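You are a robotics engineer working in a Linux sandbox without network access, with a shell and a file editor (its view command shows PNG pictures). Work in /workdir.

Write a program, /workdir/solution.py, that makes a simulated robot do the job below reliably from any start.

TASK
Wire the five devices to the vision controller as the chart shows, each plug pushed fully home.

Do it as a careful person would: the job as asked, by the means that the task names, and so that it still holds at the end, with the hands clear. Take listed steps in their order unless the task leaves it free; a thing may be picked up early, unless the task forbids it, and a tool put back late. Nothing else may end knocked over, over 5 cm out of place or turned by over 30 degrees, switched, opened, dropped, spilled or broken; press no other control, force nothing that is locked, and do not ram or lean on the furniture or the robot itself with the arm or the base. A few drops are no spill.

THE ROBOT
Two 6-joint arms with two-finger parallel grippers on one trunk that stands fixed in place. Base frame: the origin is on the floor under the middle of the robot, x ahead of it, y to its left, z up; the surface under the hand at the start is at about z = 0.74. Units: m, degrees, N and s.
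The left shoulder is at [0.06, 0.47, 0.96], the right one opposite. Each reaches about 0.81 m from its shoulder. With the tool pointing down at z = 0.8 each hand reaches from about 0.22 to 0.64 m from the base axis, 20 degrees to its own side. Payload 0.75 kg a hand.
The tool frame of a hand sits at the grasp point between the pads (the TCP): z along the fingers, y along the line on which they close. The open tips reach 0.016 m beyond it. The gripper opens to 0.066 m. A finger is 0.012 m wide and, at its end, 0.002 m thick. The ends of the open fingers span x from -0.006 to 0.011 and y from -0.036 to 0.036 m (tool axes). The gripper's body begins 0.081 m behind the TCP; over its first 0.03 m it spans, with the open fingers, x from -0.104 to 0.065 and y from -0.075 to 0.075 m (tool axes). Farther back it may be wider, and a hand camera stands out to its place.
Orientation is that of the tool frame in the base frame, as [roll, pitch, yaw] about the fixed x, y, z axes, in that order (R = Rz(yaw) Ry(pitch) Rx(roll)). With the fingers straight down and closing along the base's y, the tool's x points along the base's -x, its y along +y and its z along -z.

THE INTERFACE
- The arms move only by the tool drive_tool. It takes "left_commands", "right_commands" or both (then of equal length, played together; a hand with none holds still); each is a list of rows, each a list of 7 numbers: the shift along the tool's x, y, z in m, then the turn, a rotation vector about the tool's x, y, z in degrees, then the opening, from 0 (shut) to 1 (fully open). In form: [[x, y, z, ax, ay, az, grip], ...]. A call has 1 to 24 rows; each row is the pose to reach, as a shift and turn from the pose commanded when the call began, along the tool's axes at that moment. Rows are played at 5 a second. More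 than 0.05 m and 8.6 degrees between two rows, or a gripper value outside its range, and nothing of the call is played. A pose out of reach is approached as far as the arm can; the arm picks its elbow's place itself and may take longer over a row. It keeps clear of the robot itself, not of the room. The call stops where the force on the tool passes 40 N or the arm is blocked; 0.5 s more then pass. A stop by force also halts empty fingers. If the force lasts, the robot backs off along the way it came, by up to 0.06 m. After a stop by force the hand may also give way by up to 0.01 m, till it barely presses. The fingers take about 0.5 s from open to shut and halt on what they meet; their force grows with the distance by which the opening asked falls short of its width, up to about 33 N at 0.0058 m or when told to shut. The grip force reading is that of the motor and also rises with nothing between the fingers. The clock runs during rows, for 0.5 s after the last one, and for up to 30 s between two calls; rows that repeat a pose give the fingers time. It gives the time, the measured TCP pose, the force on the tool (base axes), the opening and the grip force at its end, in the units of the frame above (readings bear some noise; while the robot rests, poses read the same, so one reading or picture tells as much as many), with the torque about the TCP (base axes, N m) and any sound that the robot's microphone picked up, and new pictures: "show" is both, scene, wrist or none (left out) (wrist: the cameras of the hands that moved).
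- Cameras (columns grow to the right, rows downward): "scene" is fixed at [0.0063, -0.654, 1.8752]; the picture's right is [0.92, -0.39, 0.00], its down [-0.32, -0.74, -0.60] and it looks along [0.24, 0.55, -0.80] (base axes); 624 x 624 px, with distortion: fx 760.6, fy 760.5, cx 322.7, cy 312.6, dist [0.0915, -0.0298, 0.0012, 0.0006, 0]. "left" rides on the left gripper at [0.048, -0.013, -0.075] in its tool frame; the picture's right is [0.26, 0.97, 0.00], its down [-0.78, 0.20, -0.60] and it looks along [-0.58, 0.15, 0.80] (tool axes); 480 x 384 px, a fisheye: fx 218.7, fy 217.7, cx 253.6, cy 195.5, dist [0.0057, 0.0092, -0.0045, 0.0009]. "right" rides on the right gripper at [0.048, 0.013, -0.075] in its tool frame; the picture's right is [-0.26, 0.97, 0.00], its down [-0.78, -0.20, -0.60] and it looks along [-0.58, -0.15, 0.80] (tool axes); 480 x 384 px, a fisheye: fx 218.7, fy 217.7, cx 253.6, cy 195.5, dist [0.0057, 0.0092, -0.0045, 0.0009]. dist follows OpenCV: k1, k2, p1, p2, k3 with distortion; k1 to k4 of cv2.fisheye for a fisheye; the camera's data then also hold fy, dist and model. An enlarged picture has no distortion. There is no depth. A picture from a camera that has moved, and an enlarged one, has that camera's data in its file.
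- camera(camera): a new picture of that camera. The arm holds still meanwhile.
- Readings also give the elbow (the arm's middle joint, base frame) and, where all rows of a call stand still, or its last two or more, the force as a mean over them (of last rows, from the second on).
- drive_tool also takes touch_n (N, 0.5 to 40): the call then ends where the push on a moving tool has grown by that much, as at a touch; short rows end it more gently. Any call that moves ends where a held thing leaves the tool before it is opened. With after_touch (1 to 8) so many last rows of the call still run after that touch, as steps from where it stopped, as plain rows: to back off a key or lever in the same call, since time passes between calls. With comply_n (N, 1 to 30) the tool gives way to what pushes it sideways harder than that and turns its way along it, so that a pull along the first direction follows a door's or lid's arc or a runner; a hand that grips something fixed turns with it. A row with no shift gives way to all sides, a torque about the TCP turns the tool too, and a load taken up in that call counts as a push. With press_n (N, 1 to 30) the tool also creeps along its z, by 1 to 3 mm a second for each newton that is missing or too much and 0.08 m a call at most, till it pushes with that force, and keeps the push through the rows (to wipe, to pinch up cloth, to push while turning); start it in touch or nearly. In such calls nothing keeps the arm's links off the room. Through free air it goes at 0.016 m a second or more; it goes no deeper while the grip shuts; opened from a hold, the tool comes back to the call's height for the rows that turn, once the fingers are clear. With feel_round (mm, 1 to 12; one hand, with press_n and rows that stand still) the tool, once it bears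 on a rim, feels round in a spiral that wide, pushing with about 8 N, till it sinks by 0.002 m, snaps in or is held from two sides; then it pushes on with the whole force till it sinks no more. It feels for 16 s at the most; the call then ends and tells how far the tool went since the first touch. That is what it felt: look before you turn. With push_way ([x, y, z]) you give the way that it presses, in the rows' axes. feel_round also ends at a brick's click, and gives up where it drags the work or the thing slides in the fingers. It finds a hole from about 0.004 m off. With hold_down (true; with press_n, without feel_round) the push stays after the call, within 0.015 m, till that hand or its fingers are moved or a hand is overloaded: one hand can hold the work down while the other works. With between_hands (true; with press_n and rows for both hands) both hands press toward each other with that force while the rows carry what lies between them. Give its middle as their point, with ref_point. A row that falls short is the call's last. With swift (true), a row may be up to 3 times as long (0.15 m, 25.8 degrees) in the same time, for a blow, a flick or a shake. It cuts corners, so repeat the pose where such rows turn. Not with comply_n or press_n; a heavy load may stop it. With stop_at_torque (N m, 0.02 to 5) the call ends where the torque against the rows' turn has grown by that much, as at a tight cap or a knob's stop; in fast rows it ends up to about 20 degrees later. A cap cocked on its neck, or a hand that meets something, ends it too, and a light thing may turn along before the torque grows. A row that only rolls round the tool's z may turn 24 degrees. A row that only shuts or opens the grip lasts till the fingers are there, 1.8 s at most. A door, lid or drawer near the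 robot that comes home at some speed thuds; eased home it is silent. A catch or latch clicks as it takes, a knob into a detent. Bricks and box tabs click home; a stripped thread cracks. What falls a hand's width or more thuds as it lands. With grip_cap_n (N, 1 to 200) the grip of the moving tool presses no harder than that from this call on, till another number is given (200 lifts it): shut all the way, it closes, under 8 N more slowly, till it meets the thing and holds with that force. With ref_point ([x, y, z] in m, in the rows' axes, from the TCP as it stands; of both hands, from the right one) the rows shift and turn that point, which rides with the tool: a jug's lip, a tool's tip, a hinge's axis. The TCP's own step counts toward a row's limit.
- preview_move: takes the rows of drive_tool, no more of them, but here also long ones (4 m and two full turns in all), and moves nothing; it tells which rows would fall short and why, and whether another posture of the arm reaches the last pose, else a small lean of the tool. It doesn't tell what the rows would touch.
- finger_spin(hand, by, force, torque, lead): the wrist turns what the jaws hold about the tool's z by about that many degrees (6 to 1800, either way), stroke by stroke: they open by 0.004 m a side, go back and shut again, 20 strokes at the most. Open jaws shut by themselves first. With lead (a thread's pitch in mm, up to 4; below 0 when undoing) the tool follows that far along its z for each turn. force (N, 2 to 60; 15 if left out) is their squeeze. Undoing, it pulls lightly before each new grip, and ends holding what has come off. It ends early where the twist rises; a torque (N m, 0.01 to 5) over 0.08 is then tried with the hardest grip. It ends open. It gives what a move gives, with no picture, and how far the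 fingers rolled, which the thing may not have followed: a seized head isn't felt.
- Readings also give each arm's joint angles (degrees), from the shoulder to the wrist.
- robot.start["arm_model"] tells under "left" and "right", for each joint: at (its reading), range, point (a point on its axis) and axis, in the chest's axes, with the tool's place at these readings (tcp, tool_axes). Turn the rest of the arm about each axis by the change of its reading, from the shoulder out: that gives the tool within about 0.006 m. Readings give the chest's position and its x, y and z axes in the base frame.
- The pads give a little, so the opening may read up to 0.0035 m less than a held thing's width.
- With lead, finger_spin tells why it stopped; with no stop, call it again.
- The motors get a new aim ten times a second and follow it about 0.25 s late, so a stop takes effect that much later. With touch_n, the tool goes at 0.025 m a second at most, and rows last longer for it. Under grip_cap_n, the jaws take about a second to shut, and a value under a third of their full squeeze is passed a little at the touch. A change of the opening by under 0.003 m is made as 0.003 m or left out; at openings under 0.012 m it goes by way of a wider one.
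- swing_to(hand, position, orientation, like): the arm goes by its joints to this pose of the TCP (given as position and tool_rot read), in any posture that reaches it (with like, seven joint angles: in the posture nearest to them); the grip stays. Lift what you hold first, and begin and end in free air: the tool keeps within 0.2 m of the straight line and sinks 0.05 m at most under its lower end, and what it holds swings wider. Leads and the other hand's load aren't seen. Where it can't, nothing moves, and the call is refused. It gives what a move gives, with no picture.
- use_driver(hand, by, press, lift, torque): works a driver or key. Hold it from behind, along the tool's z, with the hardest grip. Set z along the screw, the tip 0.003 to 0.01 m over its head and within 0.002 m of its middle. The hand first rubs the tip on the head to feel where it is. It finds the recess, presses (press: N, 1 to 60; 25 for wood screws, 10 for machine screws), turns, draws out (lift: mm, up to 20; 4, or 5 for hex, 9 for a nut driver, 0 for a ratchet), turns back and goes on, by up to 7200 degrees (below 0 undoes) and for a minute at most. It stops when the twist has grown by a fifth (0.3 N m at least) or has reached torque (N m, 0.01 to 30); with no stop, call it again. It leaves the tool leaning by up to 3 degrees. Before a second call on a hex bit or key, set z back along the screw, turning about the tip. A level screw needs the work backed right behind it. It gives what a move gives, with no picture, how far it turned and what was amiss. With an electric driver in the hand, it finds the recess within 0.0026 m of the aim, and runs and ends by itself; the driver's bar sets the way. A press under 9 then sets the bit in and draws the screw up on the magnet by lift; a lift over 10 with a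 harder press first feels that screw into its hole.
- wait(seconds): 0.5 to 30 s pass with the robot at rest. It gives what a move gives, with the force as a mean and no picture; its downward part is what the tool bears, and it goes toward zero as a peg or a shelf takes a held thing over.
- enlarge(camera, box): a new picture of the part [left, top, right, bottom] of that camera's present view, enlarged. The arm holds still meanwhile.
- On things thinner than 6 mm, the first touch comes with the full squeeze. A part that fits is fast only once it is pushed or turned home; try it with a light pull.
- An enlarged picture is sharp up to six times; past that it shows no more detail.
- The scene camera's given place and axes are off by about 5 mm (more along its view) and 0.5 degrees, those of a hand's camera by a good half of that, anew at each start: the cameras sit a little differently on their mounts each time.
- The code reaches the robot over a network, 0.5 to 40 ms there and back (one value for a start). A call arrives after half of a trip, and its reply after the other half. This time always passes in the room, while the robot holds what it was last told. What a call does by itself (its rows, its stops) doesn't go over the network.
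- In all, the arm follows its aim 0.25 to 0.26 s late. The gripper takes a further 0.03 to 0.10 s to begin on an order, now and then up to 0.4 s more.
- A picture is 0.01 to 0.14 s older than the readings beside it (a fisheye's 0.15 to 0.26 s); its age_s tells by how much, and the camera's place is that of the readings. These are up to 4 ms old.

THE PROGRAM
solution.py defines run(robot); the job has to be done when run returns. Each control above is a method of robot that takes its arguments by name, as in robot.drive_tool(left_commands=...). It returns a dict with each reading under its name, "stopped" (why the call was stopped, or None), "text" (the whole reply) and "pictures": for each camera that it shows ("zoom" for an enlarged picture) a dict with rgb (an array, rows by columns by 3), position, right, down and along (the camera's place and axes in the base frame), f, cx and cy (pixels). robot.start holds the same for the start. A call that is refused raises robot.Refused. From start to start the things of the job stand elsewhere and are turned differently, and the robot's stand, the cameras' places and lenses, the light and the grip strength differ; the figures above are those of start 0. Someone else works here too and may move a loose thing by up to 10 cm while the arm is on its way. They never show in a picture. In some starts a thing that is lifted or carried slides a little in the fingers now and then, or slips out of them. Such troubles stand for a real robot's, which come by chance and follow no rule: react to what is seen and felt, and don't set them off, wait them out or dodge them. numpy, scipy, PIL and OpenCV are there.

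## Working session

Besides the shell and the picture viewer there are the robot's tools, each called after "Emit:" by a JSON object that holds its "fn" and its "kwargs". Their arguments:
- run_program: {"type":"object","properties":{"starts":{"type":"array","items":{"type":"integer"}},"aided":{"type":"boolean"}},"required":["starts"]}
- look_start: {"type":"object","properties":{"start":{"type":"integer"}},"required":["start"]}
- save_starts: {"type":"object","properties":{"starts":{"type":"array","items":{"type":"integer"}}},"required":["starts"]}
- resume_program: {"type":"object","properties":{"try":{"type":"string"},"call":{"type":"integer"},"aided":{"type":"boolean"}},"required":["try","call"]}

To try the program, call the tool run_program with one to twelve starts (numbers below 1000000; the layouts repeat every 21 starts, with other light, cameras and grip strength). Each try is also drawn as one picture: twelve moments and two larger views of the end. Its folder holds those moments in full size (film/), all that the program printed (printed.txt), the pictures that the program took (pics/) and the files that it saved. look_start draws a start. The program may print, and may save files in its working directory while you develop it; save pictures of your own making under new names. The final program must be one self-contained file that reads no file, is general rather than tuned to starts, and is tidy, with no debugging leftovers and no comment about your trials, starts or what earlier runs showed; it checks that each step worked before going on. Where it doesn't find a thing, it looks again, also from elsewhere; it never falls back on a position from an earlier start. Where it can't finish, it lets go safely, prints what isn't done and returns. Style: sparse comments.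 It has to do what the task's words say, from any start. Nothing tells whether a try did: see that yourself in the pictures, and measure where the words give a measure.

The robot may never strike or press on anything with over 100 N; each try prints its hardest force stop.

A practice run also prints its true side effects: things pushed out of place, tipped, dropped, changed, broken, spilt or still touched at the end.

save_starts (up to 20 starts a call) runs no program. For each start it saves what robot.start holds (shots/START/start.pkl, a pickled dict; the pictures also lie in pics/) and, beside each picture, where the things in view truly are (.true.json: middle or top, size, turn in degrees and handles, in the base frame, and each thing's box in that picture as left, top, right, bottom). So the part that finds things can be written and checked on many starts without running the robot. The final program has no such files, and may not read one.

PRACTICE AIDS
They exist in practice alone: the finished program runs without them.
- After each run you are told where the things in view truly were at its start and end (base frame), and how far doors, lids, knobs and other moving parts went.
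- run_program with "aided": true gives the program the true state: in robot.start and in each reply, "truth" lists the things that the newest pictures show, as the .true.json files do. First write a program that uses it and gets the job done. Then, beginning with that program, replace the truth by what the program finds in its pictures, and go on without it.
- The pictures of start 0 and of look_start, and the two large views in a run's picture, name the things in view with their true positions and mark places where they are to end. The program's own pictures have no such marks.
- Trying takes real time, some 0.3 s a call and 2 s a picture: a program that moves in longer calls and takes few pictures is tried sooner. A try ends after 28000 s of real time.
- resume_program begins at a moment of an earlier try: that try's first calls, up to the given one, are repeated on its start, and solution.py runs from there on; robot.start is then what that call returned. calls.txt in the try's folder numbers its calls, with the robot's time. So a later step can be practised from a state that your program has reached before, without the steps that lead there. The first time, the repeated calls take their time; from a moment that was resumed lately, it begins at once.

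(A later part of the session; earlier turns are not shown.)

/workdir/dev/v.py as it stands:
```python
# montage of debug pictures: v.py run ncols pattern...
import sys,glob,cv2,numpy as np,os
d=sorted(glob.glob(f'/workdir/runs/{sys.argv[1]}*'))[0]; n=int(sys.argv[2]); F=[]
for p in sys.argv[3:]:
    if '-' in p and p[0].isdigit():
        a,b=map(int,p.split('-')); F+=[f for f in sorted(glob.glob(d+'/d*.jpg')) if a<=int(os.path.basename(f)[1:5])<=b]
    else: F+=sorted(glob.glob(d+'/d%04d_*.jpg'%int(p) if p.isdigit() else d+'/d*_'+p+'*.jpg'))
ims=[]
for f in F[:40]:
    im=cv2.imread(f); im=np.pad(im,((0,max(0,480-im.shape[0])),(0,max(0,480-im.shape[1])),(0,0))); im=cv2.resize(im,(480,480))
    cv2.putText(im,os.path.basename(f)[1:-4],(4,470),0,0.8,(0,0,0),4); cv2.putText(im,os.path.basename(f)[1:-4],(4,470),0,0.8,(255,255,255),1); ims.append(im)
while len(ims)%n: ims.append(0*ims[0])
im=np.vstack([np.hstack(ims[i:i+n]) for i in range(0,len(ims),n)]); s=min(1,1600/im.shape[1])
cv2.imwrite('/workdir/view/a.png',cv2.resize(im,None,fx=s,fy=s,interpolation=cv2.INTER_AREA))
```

```bash
cd /workdir; ls runs/014_start1 | head -20; grep -v -E "^[0-9]+ (push|at|near|face|held|close|down) " runs/014_start1/log.txt | cut -c1-230 | head -170
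```

```text
calls.txt
ck0038.pkl
ck0052.pkl
ck0055.pkl
ck0069.pkl
ck0072.pkl
ck0086.pkl
ck0089.pkl
ck0103.pkl
ck0124.pkl
ck0148.pkl
ck0162.pkl
ck0165.pkl
ck0167.pkl
ck0181.pkl
ck0184.pkl
ck0200.pkl
ck0203.pkl
ck0226.pkl
ck0229.pkl
0 mount left 0.865 [2.0 0.2 0.3 0.0 0.1 -0.1] [206.0 177.0 145.0]
4 mount left 0.946 [1.7 0.1 0.1 0.1 0.2 -0.2] [220.0 188.0 153.0]
4 mount right 0.747 [-0.1 -0.2 -0.7 0.0 -0.0 0.2] [245.0 204.0 171.0]
8 mount right 1 [-0.3 -0.2 -1.2 -0.0 -0.0 0.4] [214.0 178.0 149.0]
10 sight left -0 54 [-3.3 -1.3 6.2 -1.5 -0.6 0.6]
12 sight left 0.066 31 [-0.8 0.5 0.3 -0.1 -0.5 -0.1]
14 sight left 0.11 28 [0.6 -0.1 -0.3 0.3 -0.3 0.0]
16 sight left 0.188 19 [-3.4 -3.2 1.0 -1.2 0.6 0.7]
18 sight left 0.28 10 [-1.6 -2.3 2.4 -1.0 0.0 -0.1]
18 rig [518.3 2.6 782.0 0.0 0.0 -0.2] [array([ 0.03,  0.64, -0.65,  1.84,  0.48, -0.18]), array([0., 0., 0., 0., 0., 0.])] [2.5 0.7 1.2 6.5 4.3]
21 sight right -0.00257 48 [-4.1 -4.1 9.9 -1.9 -0.3 -2.9]
23 sight right -0.066 30 [1.2 4.1 1.2 -0.6 1.0 1.1]
25 sight right -0.11 31 [1.4 -0.1 -1.9 0.1 0.6 0.2]
27 sight right -0.195 14 [2.0 -1.9 -0.1 -1.2 0.1 -0.1]
29 sight right -0.33 8 [-1.5 -5.1 -1.4 -1.5 0.7 0.8]
29 rig [516.7 0.5 782.0 0.0 0.0 -0.2] [array([-0.26,  0.71, -0.78,  1.82,  0.67, -0.43]), array([-0.45,  0.96, -0.86, -0.67,  1.51, -1.86])] [2.0 0.9 0.7 7.5 4.3 5.4 1.4 1.9 4.1 6.1]
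31 scan right 0.25 -0.11 g0.86[212.0 -108.4 100.0] g0.85[256.0 -116.4 90.0] r0.94[328.0 -4.4 80.0] r0.59[364.0 -48.4 80.0] y0.76[253.0 52.6 -120.0] y0.63[210.0 58.6 -120.0]
33 scan right 0.41 -0.11 g0.88[258.3 -118.2 90.0] g0.78[212.0 -108.4 100.0] r0.93[369.3 -24.2 80.0] r0.91[329.3 -7.2 80.0] y0.68[253.0 52.6 -120.0] y0.57[210.0 58.6 -120.0] w0.73[463.3 74.8 70.0] w0.67[503.3 70.8 -120.0]
36 scan left 0.41 0.11 g0.79[258.3 -118.2 90.0] g0.70[212.0 -108.4 100.0] r0.87[328.6 -2.2 80.0] r0.87[368.6 -20.2 80.0] y0.86[253.6 54.8 -120.0] y0.51[210.0 58.6 -120.0] w0.89[462.6 80.8 -100.0] w0.82[506.6 81.8 -100.0] b0.80[296
38 scan left 0.25 0.11 g0.71[258.3 -118.2 90.0] g0.63[212.0 -108.4 100.0] r0.88[328.0 -5.0 80.0] r0.78[368.6 -20.2 80.0] y0.86[210.0 62.0 -120.0] y0.85[253.0 55.0 -120.0] w0.80[462.6 80.8 -100.0] w0.74[506.6 81.8 -100.0] b0.81[296
38 CHECKPOINT white
38 PLAN white stage left -0.066 [460.2 67.0 746.0 0.0 0.0 -100.0] [-17.3 -1.7 14.4 8.5 -19.8 -2.9]
40 inspect white 0.848 0.656 [455.6 68.1 746.7 2.3 -1.5 -106.0]
44 grip 16.7
48 lay [340.0 80.0 746.0 0.0 0.0 25.0] 0.0472
52 CHECKPOINT white
52 PLAN white direct right -0.066 [340.0 80.0 746.0 0.0 0.0 25.0] [-19.4 0.0 12.4 0.0 -30.0 0.0]
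55 inspect white 0.939 0.905 [346.5 36.0 745.7 -0.1 3.5 -47.8]
55 CHECKPOINT white
55 PLAN white stage left -0.066 [346.5 36.0 745.7 -0.1 3.5 -47.8] [-17.3 0.0 12.4 0.0 -20.0 0.0]
58 inspect white 0.89 0.891 [347.2 33.6 745.4 -0.3 2.6 -47.0]
62 grip 16.7
65 lay [360.0 60.0 746.0 0.0 0.0 25.0] 0.0389
69 CHECKPOINT white
69 PLAN white direct right -0.066 [360.0 60.0 746.0 0.0 0.0 25.0] [-19.4 0.0 12.4 0.0 -30.0 0.0]
72 inspect white 0.907 1 [380.1 35.4 745.6 -0.0 2.2 -36.1]
72 CHECKPOINT white
72 PLAN white stage left -0.066 [380.1 35.4 745.6 -0.0 2.2 -36.1] [-17.3 0.0 12.4 0.0 -20.0 0.0]
75 inspect white 0.879 0.892 [380.7 32.9 745.0 -0.0 2.5 -35.0]
79 grip 16.7
82 lay [320.0 80.0 746.0 0.0 0.0 25.0] 0.0383
86 CHECKPOINT white
86 PLAN white direct right -0.066 [320.0 80.0 746.0 0.0 0.0 25.0] [-19.4 0.0 12.4 0.0 -30.0 0.0]
89 inspect white 0.908 1 [334.4 35.1 744.4 -0.2 3.3 -48.7]
89 CHECKPOINT white
89 PLAN white stage left -0.066 [334.4 35.1 744.4 -0.2 3.3 -48.7] [-17.3 0.0 12.4 0.0 -20.0 0.0]
92 inspect white 0.899 0.873 [335.0 32.3 745.6 -0.3 2.4 -47.9]
96 grip 16.7
99 lay [360.0 60.0 746.0 0.0 0.0 25.0] 0.0367
103 CHECKPOINT red
103 PLAN red direct left 0.28 [330.6 9.7 746.5 0.0 0.0 80.0] [-17.3 2.1 13.9 -10.6 -19.7 3.6]
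105 inspect red 0.888 1 [327.6 12.9 744.1 0.1 -1.5 82.2]
109 grip 11.8
117 touch [3.1 0.5 -0.1 0.1 0.4 0.0] F [-8.0 2.1 0.7] w 11.8
120 HEARD snap
121 relax [11.0 0.5 -0.0 0.2 0.3 0.1] F [1.2 -1.0 -1.2] w 11.8
124 check 4 0.875 [0.4 0.0 0.0 -0.0 0.1 -0.1]
124 CHECKPOINT red
125 scan left 0.371 -0.00544 g0.64[258.3 -118.2 90.0] g0.57[212.0 -108.4 100.0] y0.77[210.0 62.0 -120.0] y0.77[253.0 55.0 -120.0] w0.90[347.3 54.1 25.0] b0.73[296.0 138.0 -100.0] b0.70[339.0 142.0 -100.0]
126 scan left 0.41 -0.09 g0.58[258.3 -118.2 90.0] g0.51[212.0 -108.4 100.0] y0.70[210.0 62.0 -120.0] y0.69[253.0 55.0 -120.0] w0.81[347.3 54.1 25.0] b0.66[296.0 138.0 -100.0] b0.63[339.0 142.0 -100.0]
128 scan left 0.41 0.09 g0.52[258.3 -118.2 90.0] g0.46[212.0 -108.4 100.0] r0.92[495.3 36.6 0.0] y0.89[247.3 59.6 -120.0] y0.63[210.0 62.0 -120.0] w0.98[381.3 63.6 -20.0] w0.94[427.3 97.6 -50.0] b0.82[296.3 137.6 -100.0] b0.74[336
128 PLAN red direct left 0.022 [510.3 36.6 746.5 0.0 0.0 0.0] [-19.4 0.0 11.9 0.0 -30.0 0.0]
130 inspect red 0.89 0.983 [506.9 35.5 745.8 0.1 0.1 -1.7]
134 grip 11.8
142 touch [2.8 0.3 0.1 0.1 -0.1 -0.1] F [-10.1 10.0 2.9] w 11.8
144 HEARD snap
145 relax [10.8 0.5 -0.0 0.0 0.1 0.1] F [-1.3 -0.2 -1.7] w 11.8
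148 check 27 0.887 [0.5 -0.0 0.1 0.0 0.1 0.5]
148 CHECKPOINT blue
148 PLAN blue stage left -0.11 [333.8 125.9 746.0 0.0 0.0 -100.0] [-17.3 0.0 12.4 0.0 -20.0 0.0]
150 inspect blue 0.754 0.886 [331.4 127.7 742.5 -0.0 -0.3 -100.7]
154 grip 20.1
158 lay [320.0 -20.0 746.0 0.0 0.0 0.0] 0.00167
162 CHECKPOINT blue
162 PLAN blue direct right -0.11 [320.0 -20.0 746.0 0.0 0.0 0.0] [-19.4 0.0 12.4 0.0 -30.0 0.0]
165 inspect blue 0.863 1 [313.2 -28.1 744.4 -0.3 7.8 -52.5]
165 CHECKPOINT blue
165 PLAN blue direct right -0.11 [313.2 -28.1 744.4 -0.3 7.8 -52.5] [-18.4 0.0 12.4 0.0 -25.0 0.0]
167 inspect blue 0.849 1 [314.1 -32.5 742.4 0.5 5.4 -51.0]
167 CHECKPOINT blue
167 PLAN blue stage left -0.11 [314.1 -32.5 742.4 0.5 5.4 -51.0] [-15.1 0.0 12.3 0.0 -10.0 0.0]
170 inspect blue 0.855 0.986 [316.2 -31.0 743.1 -1.7 4.1 -51.6]
174 grip 19.8
177 lay [320.0 -20.0 746.0 0.0 0.0 0.0] 0.00167
181 CHECKPOINT blue
181 PLAN blue direct right -0.11 [320.0 -20.0 746.0 0.0 0.0 0.0] [-19.4 0.0 12.4 0.0 -30.0 0.0]
182 HEARD thud
184 CHECKPOINT blue
186 scan right 0.32 -0.02 g0.84[211.0 -108.1 100.0] g0.82[253.0 -116.1 100.0] y0.83[211.0 61.9 -110.0] y0.80[247.3 59.6 -120.0] w0.92[390.0 28.9 -30.0] w0.88[381.3 63.6 -20.0] b0.83[230.0 21.9 -110.0] b0.79[296.0 136.9 -90.0]
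186 PLAN blue stage left -0.11 [296.0 122.9 746.0 0.0 0.0 -90.0] [-17.3 0.0 12.4 0.0 -20.0 0.0]
189 inspect blue 0.876 0.986 [294.6 124.0 743.6 -0.2 -0.3 -88.8]
193 grip 20.1
196 lay [320.0 -20.0 746.0 0.0 0.0 0.0] 0.00167
200 CHECKPOINT blue
200 PLAN blue direct right -0.11 [320.0 -20.0 746.0 0.0 0.0 0.0] [-19.4 0.0 12.4 0.0 -30.0 0.0]
203 inspect blue 0.911 1 [322.1 -29.2 745.2 -0.1 4.0 -40.8]
203 CHECKPOINT yellow
203 PLAN yellow direct left 0.188 [239.8 46.7 746.5 0.0 0.0 -120.0] [-18.4 0.0 12.1 0.0 -25.0 0.0]
206 inspect yellow 0.774 0.982 [231.1 47.6 744.8 -0.3 -0.6 -127.4]
210 grip 11.4
219 touch [2.7 0.1 0.4 -0.1 0.1 -0.1] F [-6.9 4.2 0.8] w 11.4
222 HEARD snap
223 relax [14.2 0.1 0.3 0.0 0.0 0.2] F [1.7 -1.7 -0.5] w 11.4
226 check 5 1 [0.3 -0.3 0.2 0.0 -0.3 0.5]
226 CHECKPOINT yellow
228 scan left 0.26 0.0478 g0.79[212.0 -107.3 100.0] g0.74[253.0 -116.1 100.0] y0.94[202.0 30.7 -110.0] w0.96[397.0 29.7 -60.0] w0.79[381.3 63.6 -20.0] b0.90[311.5 -20.1 -40.8] b0.82[256.0 15.7 -110.0]
228 PLAN yellow stage left -0.022 [196.9 16.6 746.5 0.0 0.0 -110.0] [-17.3 6.2 16.0 -31.6 -17.2 10.3]
229 STOP left None [('left hand out of reach, approached as far as the arm can', "row 20 (row 20: the arm would meet the robot's body; short by 0.022 m and 3.0 degrees)")]
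229 CHECKPOINT yellow
229 PLAN yellow stage left -0.022 [196.9 16.6 746.5 0.0 0.0 -110.0] [-17.3 6.2 16.0 -31.6 -17.2 10.3]
233 inspect yellow 0.892 1 [196.1 18.8 744.6 0.0 0.3 -109.6]
237 grip 11.4
240 lay [340.0 -100.0 746.5 0.0 0.0 -25.0] 0.00833
244 CHECKPOINT yellow
244 PLAN yellow direct right -0.022 [340.0 -100.0 746.5 0.0 0.0 -25.0] [-19.4 0.0 11.9 0.0 -30.0 0.0]
247 inspect yellow 0.881 1 [336.5 -106.7 745.8 -0.0 0.0 -49.5]
247 CHECKPOINT yellow
247 PLAN yellow direct right -0.022 [336.5 -106.7 745.8 -0.0 0.0 -49.5] [-19.4 0.0 11.9 0.0 -30.0 0.0]
249 inspect yellow 0.884 1 [336.6 -107.7 745.8 0.0 0.3 -49.5]
253 grip 11.4
261 touch [2.7 -0.5 -0.3 0.1 0.1 0.0] F [-10.3 -9.3 3.6] w 11.4
263 HEARD snap
264 relax [13.0 -0.4 -0.6 0.3 -0.3 -0.1] F [4.2 6.0 2.1] w 11.4
267 check 24 1 [0.1 0.1 0.2 -0.1 -0.5 -0.5]
267 CHECKPOINT green
267 PLAN green stage right 0.066 [250.6 -102.3 747.0 0.0 0.0 100.0] [-17.3 -1.7 13.1 8.5 -19.8 -2.9]
269 inspect green 0.844 1 [250.9 -99.0 744.4 -0.4 -0.3 95.0]
273 grip 14.1
276 lay [380.0 -40.0 747.0 0.0 0.0 -25.0] 0.0483
280 CHECKPOINT green
280 PLAN green direct left 0.066 [380.0 -40.0 747.0 0.0 0.0 -25.0] [-19.4 0.0 11.9 0.0 -30.0 0.0]
281 HEARD thud
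283 CHECKPOINT green
284 scan left 0.38 -0.04 g0.94[478.9 -54.2 40.0] w0.86[397.0 29.7 -60.0] w0.71[381.3 63.6 -20.0] b0.82[321.9 -31.2 -80.0] b0.81[311.5 -20.1 -40.8]
284 PLAN green stage right 0.066 [489.6 -45.2 747.0 0.0 0.0 40.0] [-19.4 0.0 11.9 0.0 -30.0 0.0]
287 inspect green 0.843 0.952 [486.7 -44.1 743.7 -0.2 0.0 46.5]
291 grip 14.1
294 lay [360.0 60.0 747.0 0.0 0.0 25.0] 0.0747
298 CHECKPOINT green
298 PLAN green direct left 0.066 [360.0 60.0 747.0 0.0 0.0 25.0] [-19.4 0.0 11.9 0.0 -30.0 0.0]
301 inspect green 0.826 0.792 [344.6 50.4 743.9 12.9 -1.2 -1.2]
301 CHECKPOINT green
301 PLAN green direct left 0.066 [344.6 50.4 743.9 12.9 -1.2 -1.2] [-19.4 0.0 11.9 0.0 -30.0 0.0]
303 inspect green 0.938 0.705 [341.8 48.1 747.2 3.8 2.9 0.2]
307 grip 12.9
315 touch [4.9 3.3 0.2 -0.0 -0.0 0.4] F [-7.9 5.8 2.8] w 12.9
323 STOP left stopped in row 2 (left hand): the force on the tool passed its limit at 40 N (the readings are from after the stop); the commanded pose is now the measured one []
324 STOP left stopped in row 9 (left hand): the force on the tool passed its limit at 40 N (the readings are from after the stop); the commanded pose is now the measured one []
325 relax [6.8 -0.5 -0.4 -0.5 0.5 0.7] F [4.7 -5.7 -7.2] w 12.9
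326 missed [6.6 -0.9 -0.5 -0.5 0.5 0.7] F [4.7 -5.7 -7.2] w 12.9
332 touch [4.2 -3.7 12.4 -0.7 -0.7 -0.6] F [-7.8 7.1 1.6] w 12.9
334 relax [4.2 -6.5 17.9 -0.2 -0.0 -0.3] F [3.1 -4.6 -3.7] w 12.9
335 missed [4.1 -6.3 17.7 -0.2 -0.0 -0.4] F [3.1 -4.6 -3.7] w 12.9
341 touch [4.3 -3.3 12.6 -0.8 -0.9 -0.5] F [-8.3 5.6 3.2] w 12.9
343 relax [4.1 -8.0 19.4 -0.4 -0.2 -0.4] F [6.4 -9.1 -4.2] w 12.9
344 missed [3.8 -7.7 18.4 -0.4 -0.1 -0.4] F [6.4 -9.1 -4.2] w 12.9
350 touch [4.4 -3.3 11.0 -0.6 -0.9 -0.5] F [-9.8 6.5 1.7] w 12.9
352 relax [4.1 -8.6 15.5 -0.8 -0.0 -0.4] F [4.5 -7.6 -4.2] w 12.9
353 missed [3.7 -8.5 15.1 -0.8 -0.1 -0.5] F [4.5 -7.6 -4.2] w 12.9
359 touch [4.3 -3.2 11.6 -0.8 -0.9 -0.3] F [-12.3 8.9 2.9] w 12.9
361 relax [4.2 -7.4 15.4 -0.2 -0.0 -0.3] F [3.9 -6.6 -4.9] w 12.9
362 missed [3.7 -7.4 15.0 -0.3 -0.1 -0.3] F [3.9 -6.6 -4.9] w 12.9
368 touch [4.0 -3.8 13.2 -0.8 -0.7 -0.5] F [-9.7 7.4 2.1] w 12.9
370 relax [3.8 -6.8 18.6 -0.1 0.0 -0.3] F [2.8 -4.5 -4.1] w 12.9
371 missed [3.5 -6.6 18.2 -0.2 -0.0 -0.4] F [2.8 -4.5 -4.1] w 12.9
376 lay [360.0 40.0 747.0 0.0 0.0 0.0] 0.0458
380 CHECKPOINT green
380 PLAN green direct left 0.066 [360.0 40.0 747.0 0.0 0.0 0.0] [-19.4 0.0 11.9 0.0 -30.0 0.0]
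382 inspect green 0.863 0.875 [339.4 39.3 744.1 1.7 0.8 -7.7]
382 CHECKPOINT green
```

View /workdir/start0/pics/000_scene.png

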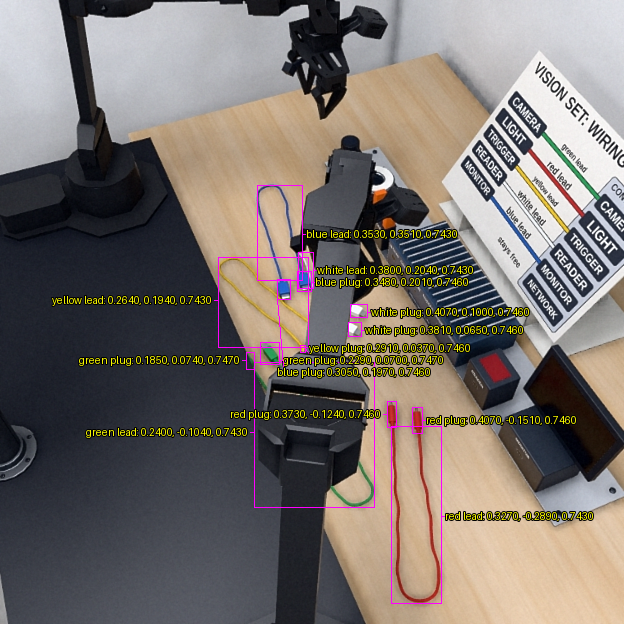

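```bash
cd /workdir; ls runs/014_start1/film runs/014_start1/*.png runs/014_start1/*.txt runs/014_start1/*.json 2>/dev/null; grep -v -E "^[0-9]+ (push|at|near|face|held|close|down) " runs/014_start1/log.txt | cut -c1-230 | tail -n +171; sed -n '/^303 /,/^332 /p' runs/014_start1/log.txt | cut -c1-200
```

```text
runs/014_start1/calls.txt
runs/014_start1/film.png
runs/014_start1/log.txt
runs/014_start1/printed.txt

runs/014_start1/film:
00_0s.png
01_26s.png
02_55s.png
03_99s.png
04_129s.png
05_165s.png
06_207s.png
07_265s.png
08_332s.png
09_467s.png
10_582s.png
11_704s.png
382 PLAN green direct left 0.066 [339.4 39.3 744.1 1.7 0.8 -7.7] [-19.4 0.0 11.9 0.0 -30.0 0.0]
384 inspect green 0.864 0.947 [341.8 38.5 743.3 0.9 0.1 -6.8]
388 grip 12.9
396 touch [5.2 3.7 -0.0 -0.1 0.2 0.5] F [-7.5 5.7 1.3] w 12.9
398 relax [6.4 3.5 -1.1 -0.2 0.3 1.1] F [1.8 -1.6 -2.6] w 12.9
399 missed [6.0 3.0 -1.0 -0.3 0.2 1.1] F [1.8 -1.6 -2.6] w 12.9
405 touch [6.3 3.1 -0.6 -0.0 0.0 0.3] F [-6.3 6.7 1.9] w 12.9
414 STOP left stopped in row 2 (left hand): the force on the tool passed its limit at 40 N (the readings are from after the stop); the commanded pose is now the measured one []
415 relax [7.0 -1.2 -0.4 -0.5 0.5 0.7] F [1.3 -3.2 -6.3] w 12.9
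416 missed [6.7 -1.3 -0.8 -0.5 0.5 0.7] F [1.3 -3.2 -6.3] w 12.9
422 touch [4.7 -3.3 13.4 -0.8 -0.6 -0.1] F [-11.2 8.5 2.1] w 12.9
424 relax [4.7 -6.5 18.7 -0.5 0.1 -0.2] F [3.0 -7.8 -4.1] w 12.9
425 missed [4.5 -6.8 18.5 -0.5 0.0 -0.3] F [3.0 -7.8 -4.1] w 12.9
431 touch [4.7 -2.3 11.0 -0.9 -0.7 0.0] F [-10.4 8.0 2.4] w 12.9
433 relax [4.6 -5.9 14.3 -0.4 0.1 -0.3] F [4.0 -7.3 -3.8] w 12.9
434 missed [3.9 -6.1 14.0 -0.4 0.1 -0.2] F [4.0 -7.3 -3.8] w 12.9
440 touch [4.3 -1.7 11.6 -0.9 -0.8 0.1] F [-8.9 5.9 2.3] w 12.9
442 relax [4.1 -5.5 15.9 -0.6 -0.2 -0.2] F [3.8 -7.8 -4.5] w 12.9
443 missed [3.8 -5.6 15.8 -0.6 -0.3 -0.3] F [3.8 -7.8 -4.5] w 12.9
449 touch [4.0 -4.9 11.7 -0.8 -0.7 -0.3] F [-10.1 8.5 1.2] w 12.9
451 relax [4.1 -7.0 16.4 -0.4 -0.3 -0.1] F [5.6 -7.0 -4.1] w 12.9
452 missed [3.8 -7.1 16.1 -0.4 -0.3 -0.1] F [5.6 -7.0 -4.1] w 12.9
457 lay [360.0 40.0 747.0 0.0 0.0 0.0] 0.0317
462 END real 1.37e+03 cpu 71.8
303 inspect green 0.938 0.705 [341.8 48.1 747.2 3.8 2.9 0.2]
305 close 0.895 [345.9 48.0 745.0 14.5 0.4 -0.1]
306 down [0.3 -1.2 -0.8 0.2 -0.2 0.1] [-2.6 5.2 3.8]
307 grip 12.9
310 face 7 [0.7 -0.4 0.7]
310 held 0.759 [-2.7 0.4 0.7 -8.8 -1.8 -0.2]
311 near [-13.2 -1.4 -0.9 -0.2 0.1 -0.4] F [-5.3 5.9 2.0] w 12.9
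312 face 7 [-0.1 -0.5 0.1]
312 held 0.811 [0.2 0.2 0.2 -2.0 -1.8 0.3]
313 at [-6.7 -0.6 -1.0 0.0 0.1 -0.1] F [-5.5 6.5 1.2] w 12.9
314 at [-3.4 -1.1 -0.5 0.2 0.1 -0.1] F [-6.6 6.8 1.3] w 12.9
315 touch [4.9 3.3 0.2 -0.0 -0.0 0.4] F [-7.9 5.8 2.8] w 12.9
316 push 6 [6.2 3.3 -1.4 0.1 0.5 0.2] F [-15.1 8.3 0.9] w 12.9
317 push 9 [6.5 3.2 -1.7 0.0 0.6 0.3] F [-18.2 5.3 4.0] w 12.9
318 push 12 [6.5 3.0 -1.7 0.1 0.4 0.3] F [-26.5 10.3 6.6] w 12.9
319 push 15 [6.7 3.1 -1.8 -0.1 0.5 0.7] F [-24.9 3.8 5.2] w 12.9
320 push 18 [6.7 3.1 -1.8 -0.0 0.5 0.5] F [-28.3 6.6 5.7] w 12.9
321 push 21 [6.7 2.9 -1.8 -0.0 0.5 0.5] F [-32.6 10.5 4.7] w 12.9
322 push 24 [6.7 2.8 -1.6 -0.1 0.5 0.7] F [-34.9 14.8 3.9] w 12.9
323 STOP left stopped in row 2 (left hand): the force on the tool passed its limit at 40 N (the readings are from after the stop); the commanded pose is now the measured one []
323 push 27 [6.1 0.9 -1.7 -0.2 0.5 0.5] F [4.2 -3.8 0.1] w 12.9
324 STOP left stopped in row 9 (left hand): the force on the tool passed its limit at 40 N (the readings are from after the stop); the commanded pose is now the measured one []
324 push 30 [6.5 -0.4 -0.9 -0.5 0.6 0.8] F [1.9 -2.1 -0.9] w 12.9
325 relax [6.8 -0.5 -0.4 -0.5 0.5 0.7] F [4.7 -5.7 -7.2] w 12.9
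326 face 5 [0.1 -0.5 0.4]
326 held 0.868 [-0.7 -0.0 -0.3 -2.3 2.0 -0.3]
326 missed [6.6 -0.9 -0.5 -0.5 0.5 0.7] F [4.7 -5.7 -7.2] w 12.9
328 near [-8.0 -3.6 13.0 -0.8 -1.1 -0.5] F [-5.7 6.8 1.7] w 12.9
329 face 5 [-0.4 0.2 -0.4]
329 held 0.92 [-0.9 0.1 -0.4 -2.7 3.4 -0.0]
330 at [-1.7 -3.3 12.4 -0.9 -1.1 -0.1] F [-5.1 7.2 2.1] w 12.9
331 at [-0.3 -3.2 12.4 -0.8 -1.1 -0.3] F [-5.5 6.3 3.0] w 12.9
332 touch [4.2 -3.7 12.4 -0.7 -0.7 -0.6] F [-7.8 7.1 1.6] w 12.9
```

View /workdir/runs/014_start1/film.png

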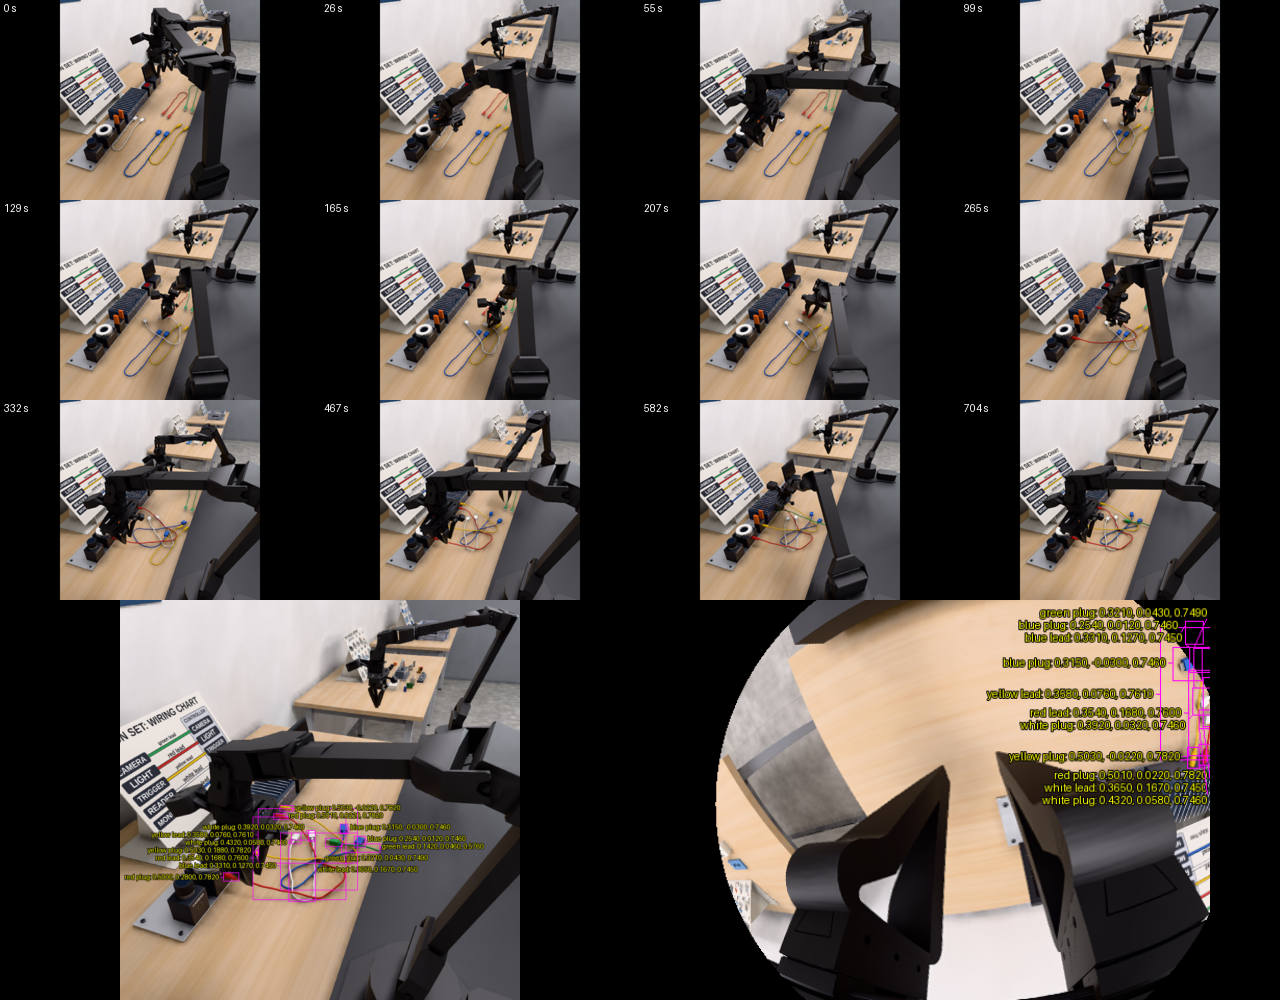

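```bash
cd /workdir; python3 dev/v.py 014_start1 4 281-330; ls runs/014_start1/d0{28,29,30,31,32}*
```

```text
runs/014_start1/d0283_none.jpg
runs/014_start1/d0284_scan.jpg
runs/014_start1/d0287_green.jpg
runs/014_start1/d0289_green.jpg
runs/014_start1/d0294_green.jpg
runs/014_start1/d0294_place.jpg
runs/014_start1/d0301_green.jpg
runs/014_start1/d0303_green.jpg
runs/014_start1/d0305_green.jpg
runs/014_start1/d0310_green.jpg
runs/014_start1/d0312_green.jpg
runs/014_start1/d0326_green.jpg
runs/014_start1/d0329_green.jpg
```

View /workdir/view/a.png

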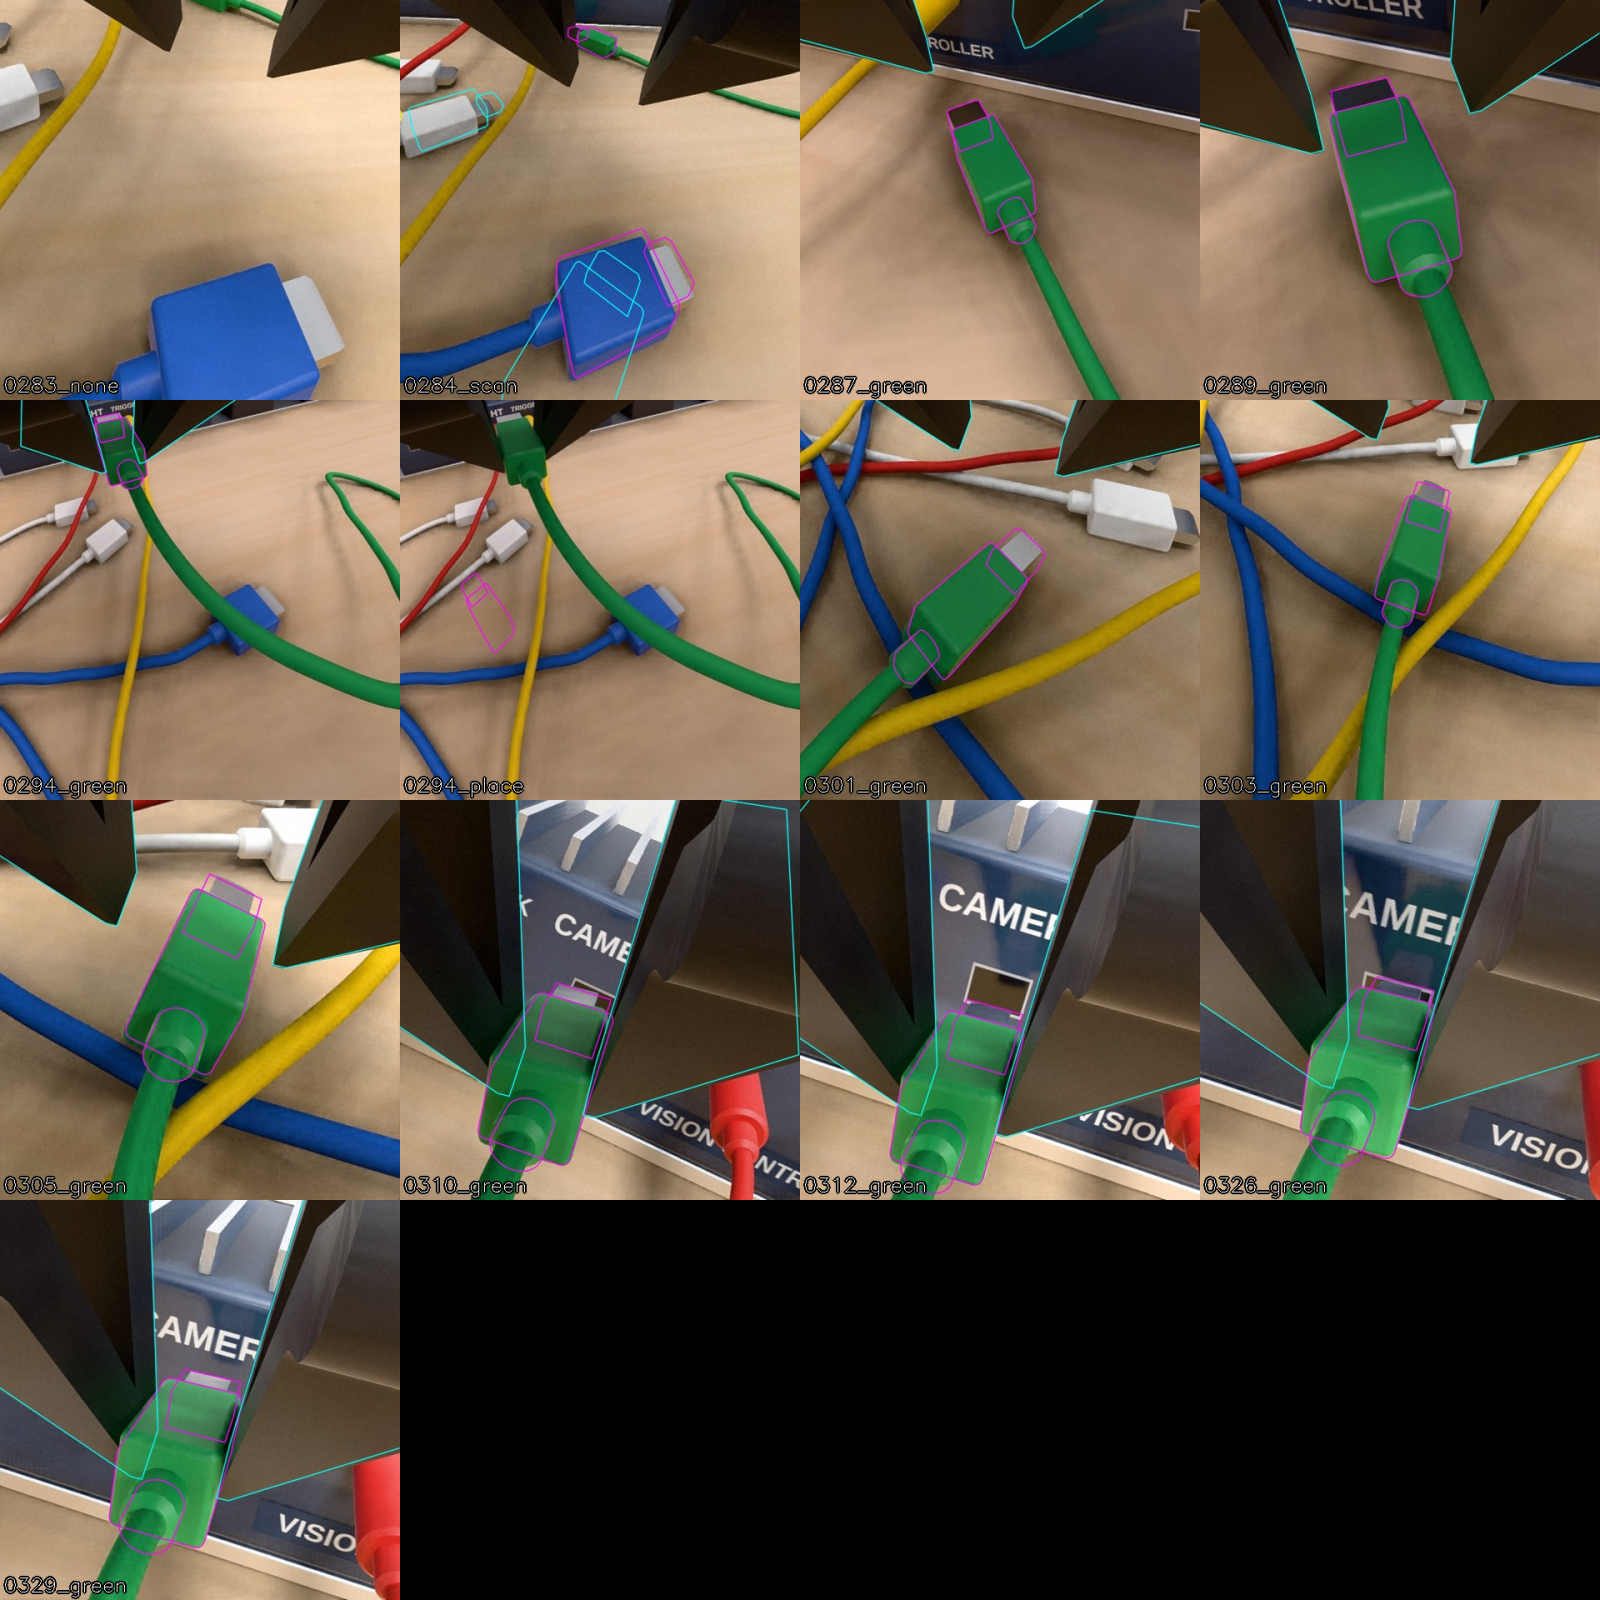

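```bash
cd /workdir; ls -l --time-style=full-iso runs/014_start0/ck0038.pkl runs/014_start0/log.txt runs/014_start1/ck0038.pkl runs/014_start1/log.txt runs/014_start0/film.png runs/014_start1/film.png runs/009_start*/film.png runs/004_start*/film.png 2>&1 | cut -c24-; ls runs/014_start0 | head -50 | tr '\n' ' '; grep -h END runs/009*/log.txt runs/014*/log.txt; python3 -c "import mujoco" ; which gcc g++ cc; nproc; sed -n '/CHECKPOINT/,$p' runs/014_start0/log.txt | cut -c1-180 | head -70
```

```text
/014_start0/ck0038.pkl': No such file or directory
t  926036 1970-01-01 00:00:00.000000000 +0000 runs/004_start1/film.png
t  897050 1970-01-01 00:00:00.000000000 +0000 runs/004_start2/film.png
t  953824 1970-01-01 00:00:00.000000000 +0000 runs/004_start3/film.png
t  875519 1970-01-01 00:00:00.000000000 +0000 runs/004_start4/film.png
t  973286 1970-01-01 00:00:00.000000000 +0000 runs/004_start5/film.png
t  917082 1970-01-01 00:00:00.000000000 +0000 runs/004_start6/film.png
t 1181961 1970-01-01 00:00:00.000000000 +0000 runs/009_start0/film.png
t 1170781 1970-01-01 00:00:00.000000000 +0000 runs/009_start1/film.png
t 1102613 1970-01-01 00:00:00.000000000 +0000 runs/009_start2/film.png
t 1180884 1970-01-01 00:00:00.000000000 +0000 runs/009_start3/film.png
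t 1157676 1970-01-01 00:00:00.000000000 +0000 runs/014_start0/film.png
t    7919 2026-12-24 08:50:03.528794040 +0000 runs/014_start0/log.txt
t 1119079 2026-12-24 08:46:03.043364491 +0000 runs/014_start1/ck0038.pkl
t 1198733 1970-01-01 00:00:00.000000000 +0000 runs/014_start1/film.png
t   22803 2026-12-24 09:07:19.541822619 +0000 runs/014_start1/log.txt
calls.txt ck0036.pkl ck0067.pkl ck0079.pkl d0029_scan.jpg d0031_scan.jpg d0034_scan.jpg d0036_scan.jpg d0038_white.jpg d0040_white.jpg d0045_white.jpg d0047_white.jpg d0052_white.jpg d0055_white.jpg d0067_white.jpg d0069_scan.jpg d0072_white.jpg d0074_white.jpg d0077_badgrip.jpg d0080_scan.jpg d0082_white.jpg d0084_white.jpg d0089_white.jpg d0091_white.jpg d0096_white.jpg d0099_white.jpg d0104_white.jpg d0107_white.jpg d0112_white.jpg d0115_white.jpg d0120_white.jpg d0123_white.jpg d0128_white.jpg d0131_white.jpg d0136_white.jpg film film.png log.pkl log.txt pics printed.txt solution.py 137 END real 333 cpu 37.8
462 END real 1.37e+03 cpu 71.8
2
36 CHECKPOINT white
36 PLAN white direct left -0.066 [399.0 52.2 746.0 0.0 0.0 -50.0] [-19.4 0.0 12.4 0.0 -30.0 0.0]
38 inspect white 0.886 0.886 [393.7 54.6 744.2 0.3 -0.2 -54.4]
40 close 0.806 [393.9 54.0 746.2 0.4 -2.4 -54.7]
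41 down [-1.0 -0.8 -0.6 0.2 0.1 0.1] [-3.3 3.0 3.1]
42 grip 16.6
45 face 5 [-1.9 -1.1 0.6]
45 held 0.898 [-0.5 0.0 -0.1 0.1 2.0 -0.1]
46 near [-11.2 1.0 2.2 0.2 0.0 0.0] F [-5.7 7.6 2.6] w 16.6
47 face 5 [0.1 0.0 -0.1]
47 held 0.984 [-0.2 0.0 0.1 -0.1 0.2 0.1]
48 at [-7.7 0.2 -0.3 -0.2 0.1 0.1] F [-6.8 9.5 2.5] w 16.6
49 at [-2.4 -0.7 -0.4 -0.2 -0.1 -0.0] F [-7.2 9.9 0.9] w 16.6
50 touch [0.7 -1.1 0.3 0.3 0.0 -0.1] F [-12.8 13.9 4.8] w 16.6
51 touch [0.9 -1.3 0.1 0.4 0.6 0.2] F [-10.0 3.4 7.4] w 16.6
52 face 6 [-0.1 -0.0 0.1]
52 held 0.839 [0.0 0.0 0.1 -0.0 -2.1 -0.0]
52 missed [0.8 -1.0 -0.0 0.5 0.5 0.3] F [-10.0 3.4 7.4] w 16.6
54 near [-11.0 0.5 0.6 0.1 -0.0 0.1] F [-6.6 10.3 1.0] w 16.6
55 face 5 [0.2 -0.0 -0.4]
55 held 0.934 [-0.1 0.0 0.4 -0.4 -1.0 0.3]
56 at [-6.0 0.1 -0.1 0.2 -0.0 0.1] F [-7.4 10.2 1.5] w 16.6
57 at [-1.3 0.1 0.4 0.2 -0.1 -0.0] F [-7.1 11.2 1.4] w 16.6
58 touch [1.7 -0.8 -0.1 0.0 0.2 -0.0] F [-5.1 2.4 2.7] w 16.6
59 touch [2.5 -0.4 -0.1 -0.1 0.4 0.0] F [-14.5 14.4 3.4] w 16.6
60 push 6 [2.9 -0.3 -0.1 0.1 0.3 0.0] F [-13.4 6.4 3.8] w 16.6
61 push 9 [4.7 -0.2 0.1 0.2 0.3 -0.1] F [-18.5 10.7 2.0] w 16.6
62 push 12 [5.8 -0.4 -0.2 0.1 0.2 0.2] F [-24.2 13.2 3.2] w 16.6
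63 HEARD snap
63 push 15 [9.5 0.0 0.0 0.1 0.2 -0.4] F [-19.4 7.0 0.2] w 16.6
64 relax [9.4 0.5 -0.1 -0.1 0.4 -0.2] F [3.9 -5.7 0.4] w 16.6
67 check 24 0.968 [0.1 0.2 0.0 -0.3 0.3 -0.1]
67 CHECKPOINT white
69 scan left 0.41 0.0872 g0.86[194.0 71.9 100.0] g0.84[237.0 66.9 100.0] r0.63[408.5 -152.9 70.0] r0.62[375.5 -123.9 70.0] y0.91[297.8 39.2 -80.0] y0.85[336.8 58.2 -80.0] w0.91[468
69 PLAN white direct right -0.195 [482.6 -6.2 746.0 0.0 0.0 -10.0] [-19.4 0.0 12.4 0.0 -30.0 0.0]
72 inspect white 0.814 0.812 [478.5 -7.0 745.0 0.5 0.1 -10.9]
74 close 0.84 [478.2 -8.8 742.7 0.3 -0.5 -10.4]
75 down [-8.2 4.3 -10.3 -0.5 -0.8 -0.3] [-2.8 -1.1 14.5]
76 grip 0
79 CHECKPOINT white
80 scan right 0.41 -0.00622 g0.78[194.0 71.9 100.0] g0.75[237.0 66.9 100.0] r0.83[407.2 -153.0 70.0] r0.64[375.2 -121.0 70.0] y0.82[297.8 39.2 -80.0] y0.76[336.8 58.2 -80.0] w0.92[
80 PLAN white direct right -0.195 [492.0 -22.5 746.0 0.0 0.0 -10.0] [-19.4 0.0 12.4 0.0 -30.0 0.0]
82 inspect white 0.767 0.985 [488.5 -22.4 744.5 0.2 0.0 -9.7]
84 close 0.85 [488.6 -22.6 744.8 0.3 -0.4 -9.7]
85 down [0.7 -1.3 0.0 0.4 0.0 -0.3] [-3.3 -4.2 4.6]
86 grip 16.6
88 HEARD pop
89 face 4 [0.2 0.7 -0.2]
89 held 0.633 [-0.2 -0.1 0.2 1.1 -0.4 -0.2]
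90 near [-13.6 0.7 0.3 -0.1 0.2 0.1] F [-4.3 -4.7 1.7] w 16.6
91 face 5 [-0.1 0.5 0.1]
91 held 0.588 [-0.2 0.0 -0.0 -0.3 0.3 -0.1]
92 at [-6.3 -0.5 -0.9 -0.2 0.3 0.0] F [-4.1 -4.8 1.9] w 16.6
93 at [-2.3 1.8 0.4 0.1 0.1 0.1] F [-4.4 -4.2 1.3] w 16.6
94 touch [-0.9 1.7 0.5 -0.1 0.0 0.1] F [-10.7 -5.4 3.5] w 16.6
95 touch [-0.7 2.8 -1.3 -0.3 0.2 0.5] F [-14.3 -7.3 4.0] w 16.6
96 face 4 [-0.2 0.5 -0.4]
96 held 0.581 [5.9 0.1 0.8 -0.2 -1.5 -0.1]
96 missed [-0.1 3.3 -1.5 -0.2 0.3 0.5] F [-14.3 -7.3 4.0] w 16.6
98 near [-13.3 -1.0 0.7 0.2 -0.2 -0.1] F [-3.6 -4.4 2.3] w 16.6
99 face 4 [0.1 -0.7 0.2]
99 held 0.562 [-0.5 0.4 0.7 4.4 0.5 1.0]
100 at [-4.7 -0.8 -0.0 -0.3 0.1 0.1] F [-5.0 -5.1 1.1] w 16.6
101 at [-2.9 1.1 -0.2 -0.1 -0.0 0.1] F [-4.1 -4.7 2.8] w 16.6
102 touch [-0.6 0.9 0.5 -0.1 0.4 -0.2] F [-13.0 -8.5 5.1] w 16.6
103 touch [-0.3 0.6 0.3 -0.1 0.5 -0.3] F [-21.1 -12.4 9.5] w 16.6
104 face 4 [-0.2 0.6 -0.1]
104 held 0.632 [0.5 0.5 1.9 2.3 -11.5 3.1]
104 missed [0.4 1.4 0.3 -0.0 0.5 -0.2] F [-21.1 -12.4 9.5] w 16.6
106 near [-11.9 -0.7 1.1 -0.1 0.2 -0.2] F [-3.8 -5.5 1.6] w 16.6grep: runs/009*/log.txt: No such file or directory
which: no gcc in (/usr/local/sbin:/usr/local/bin:/usr/sbin:/usr/bin:/sbin:/bin)
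which: no g++ in (/usr/local/sbin:/usr/local/bin:/usr/sbin:/usr/bin:/sbin:/bin)
which: no cc in (/usr/local/sbin:/usr/local/bin:/usr/sbin:/usr/bin:/sbin:/bin)
```

```bash
cd /workdir; python3 dev/v.py 014_start0 4 38-85
```

```text
(no output)
```

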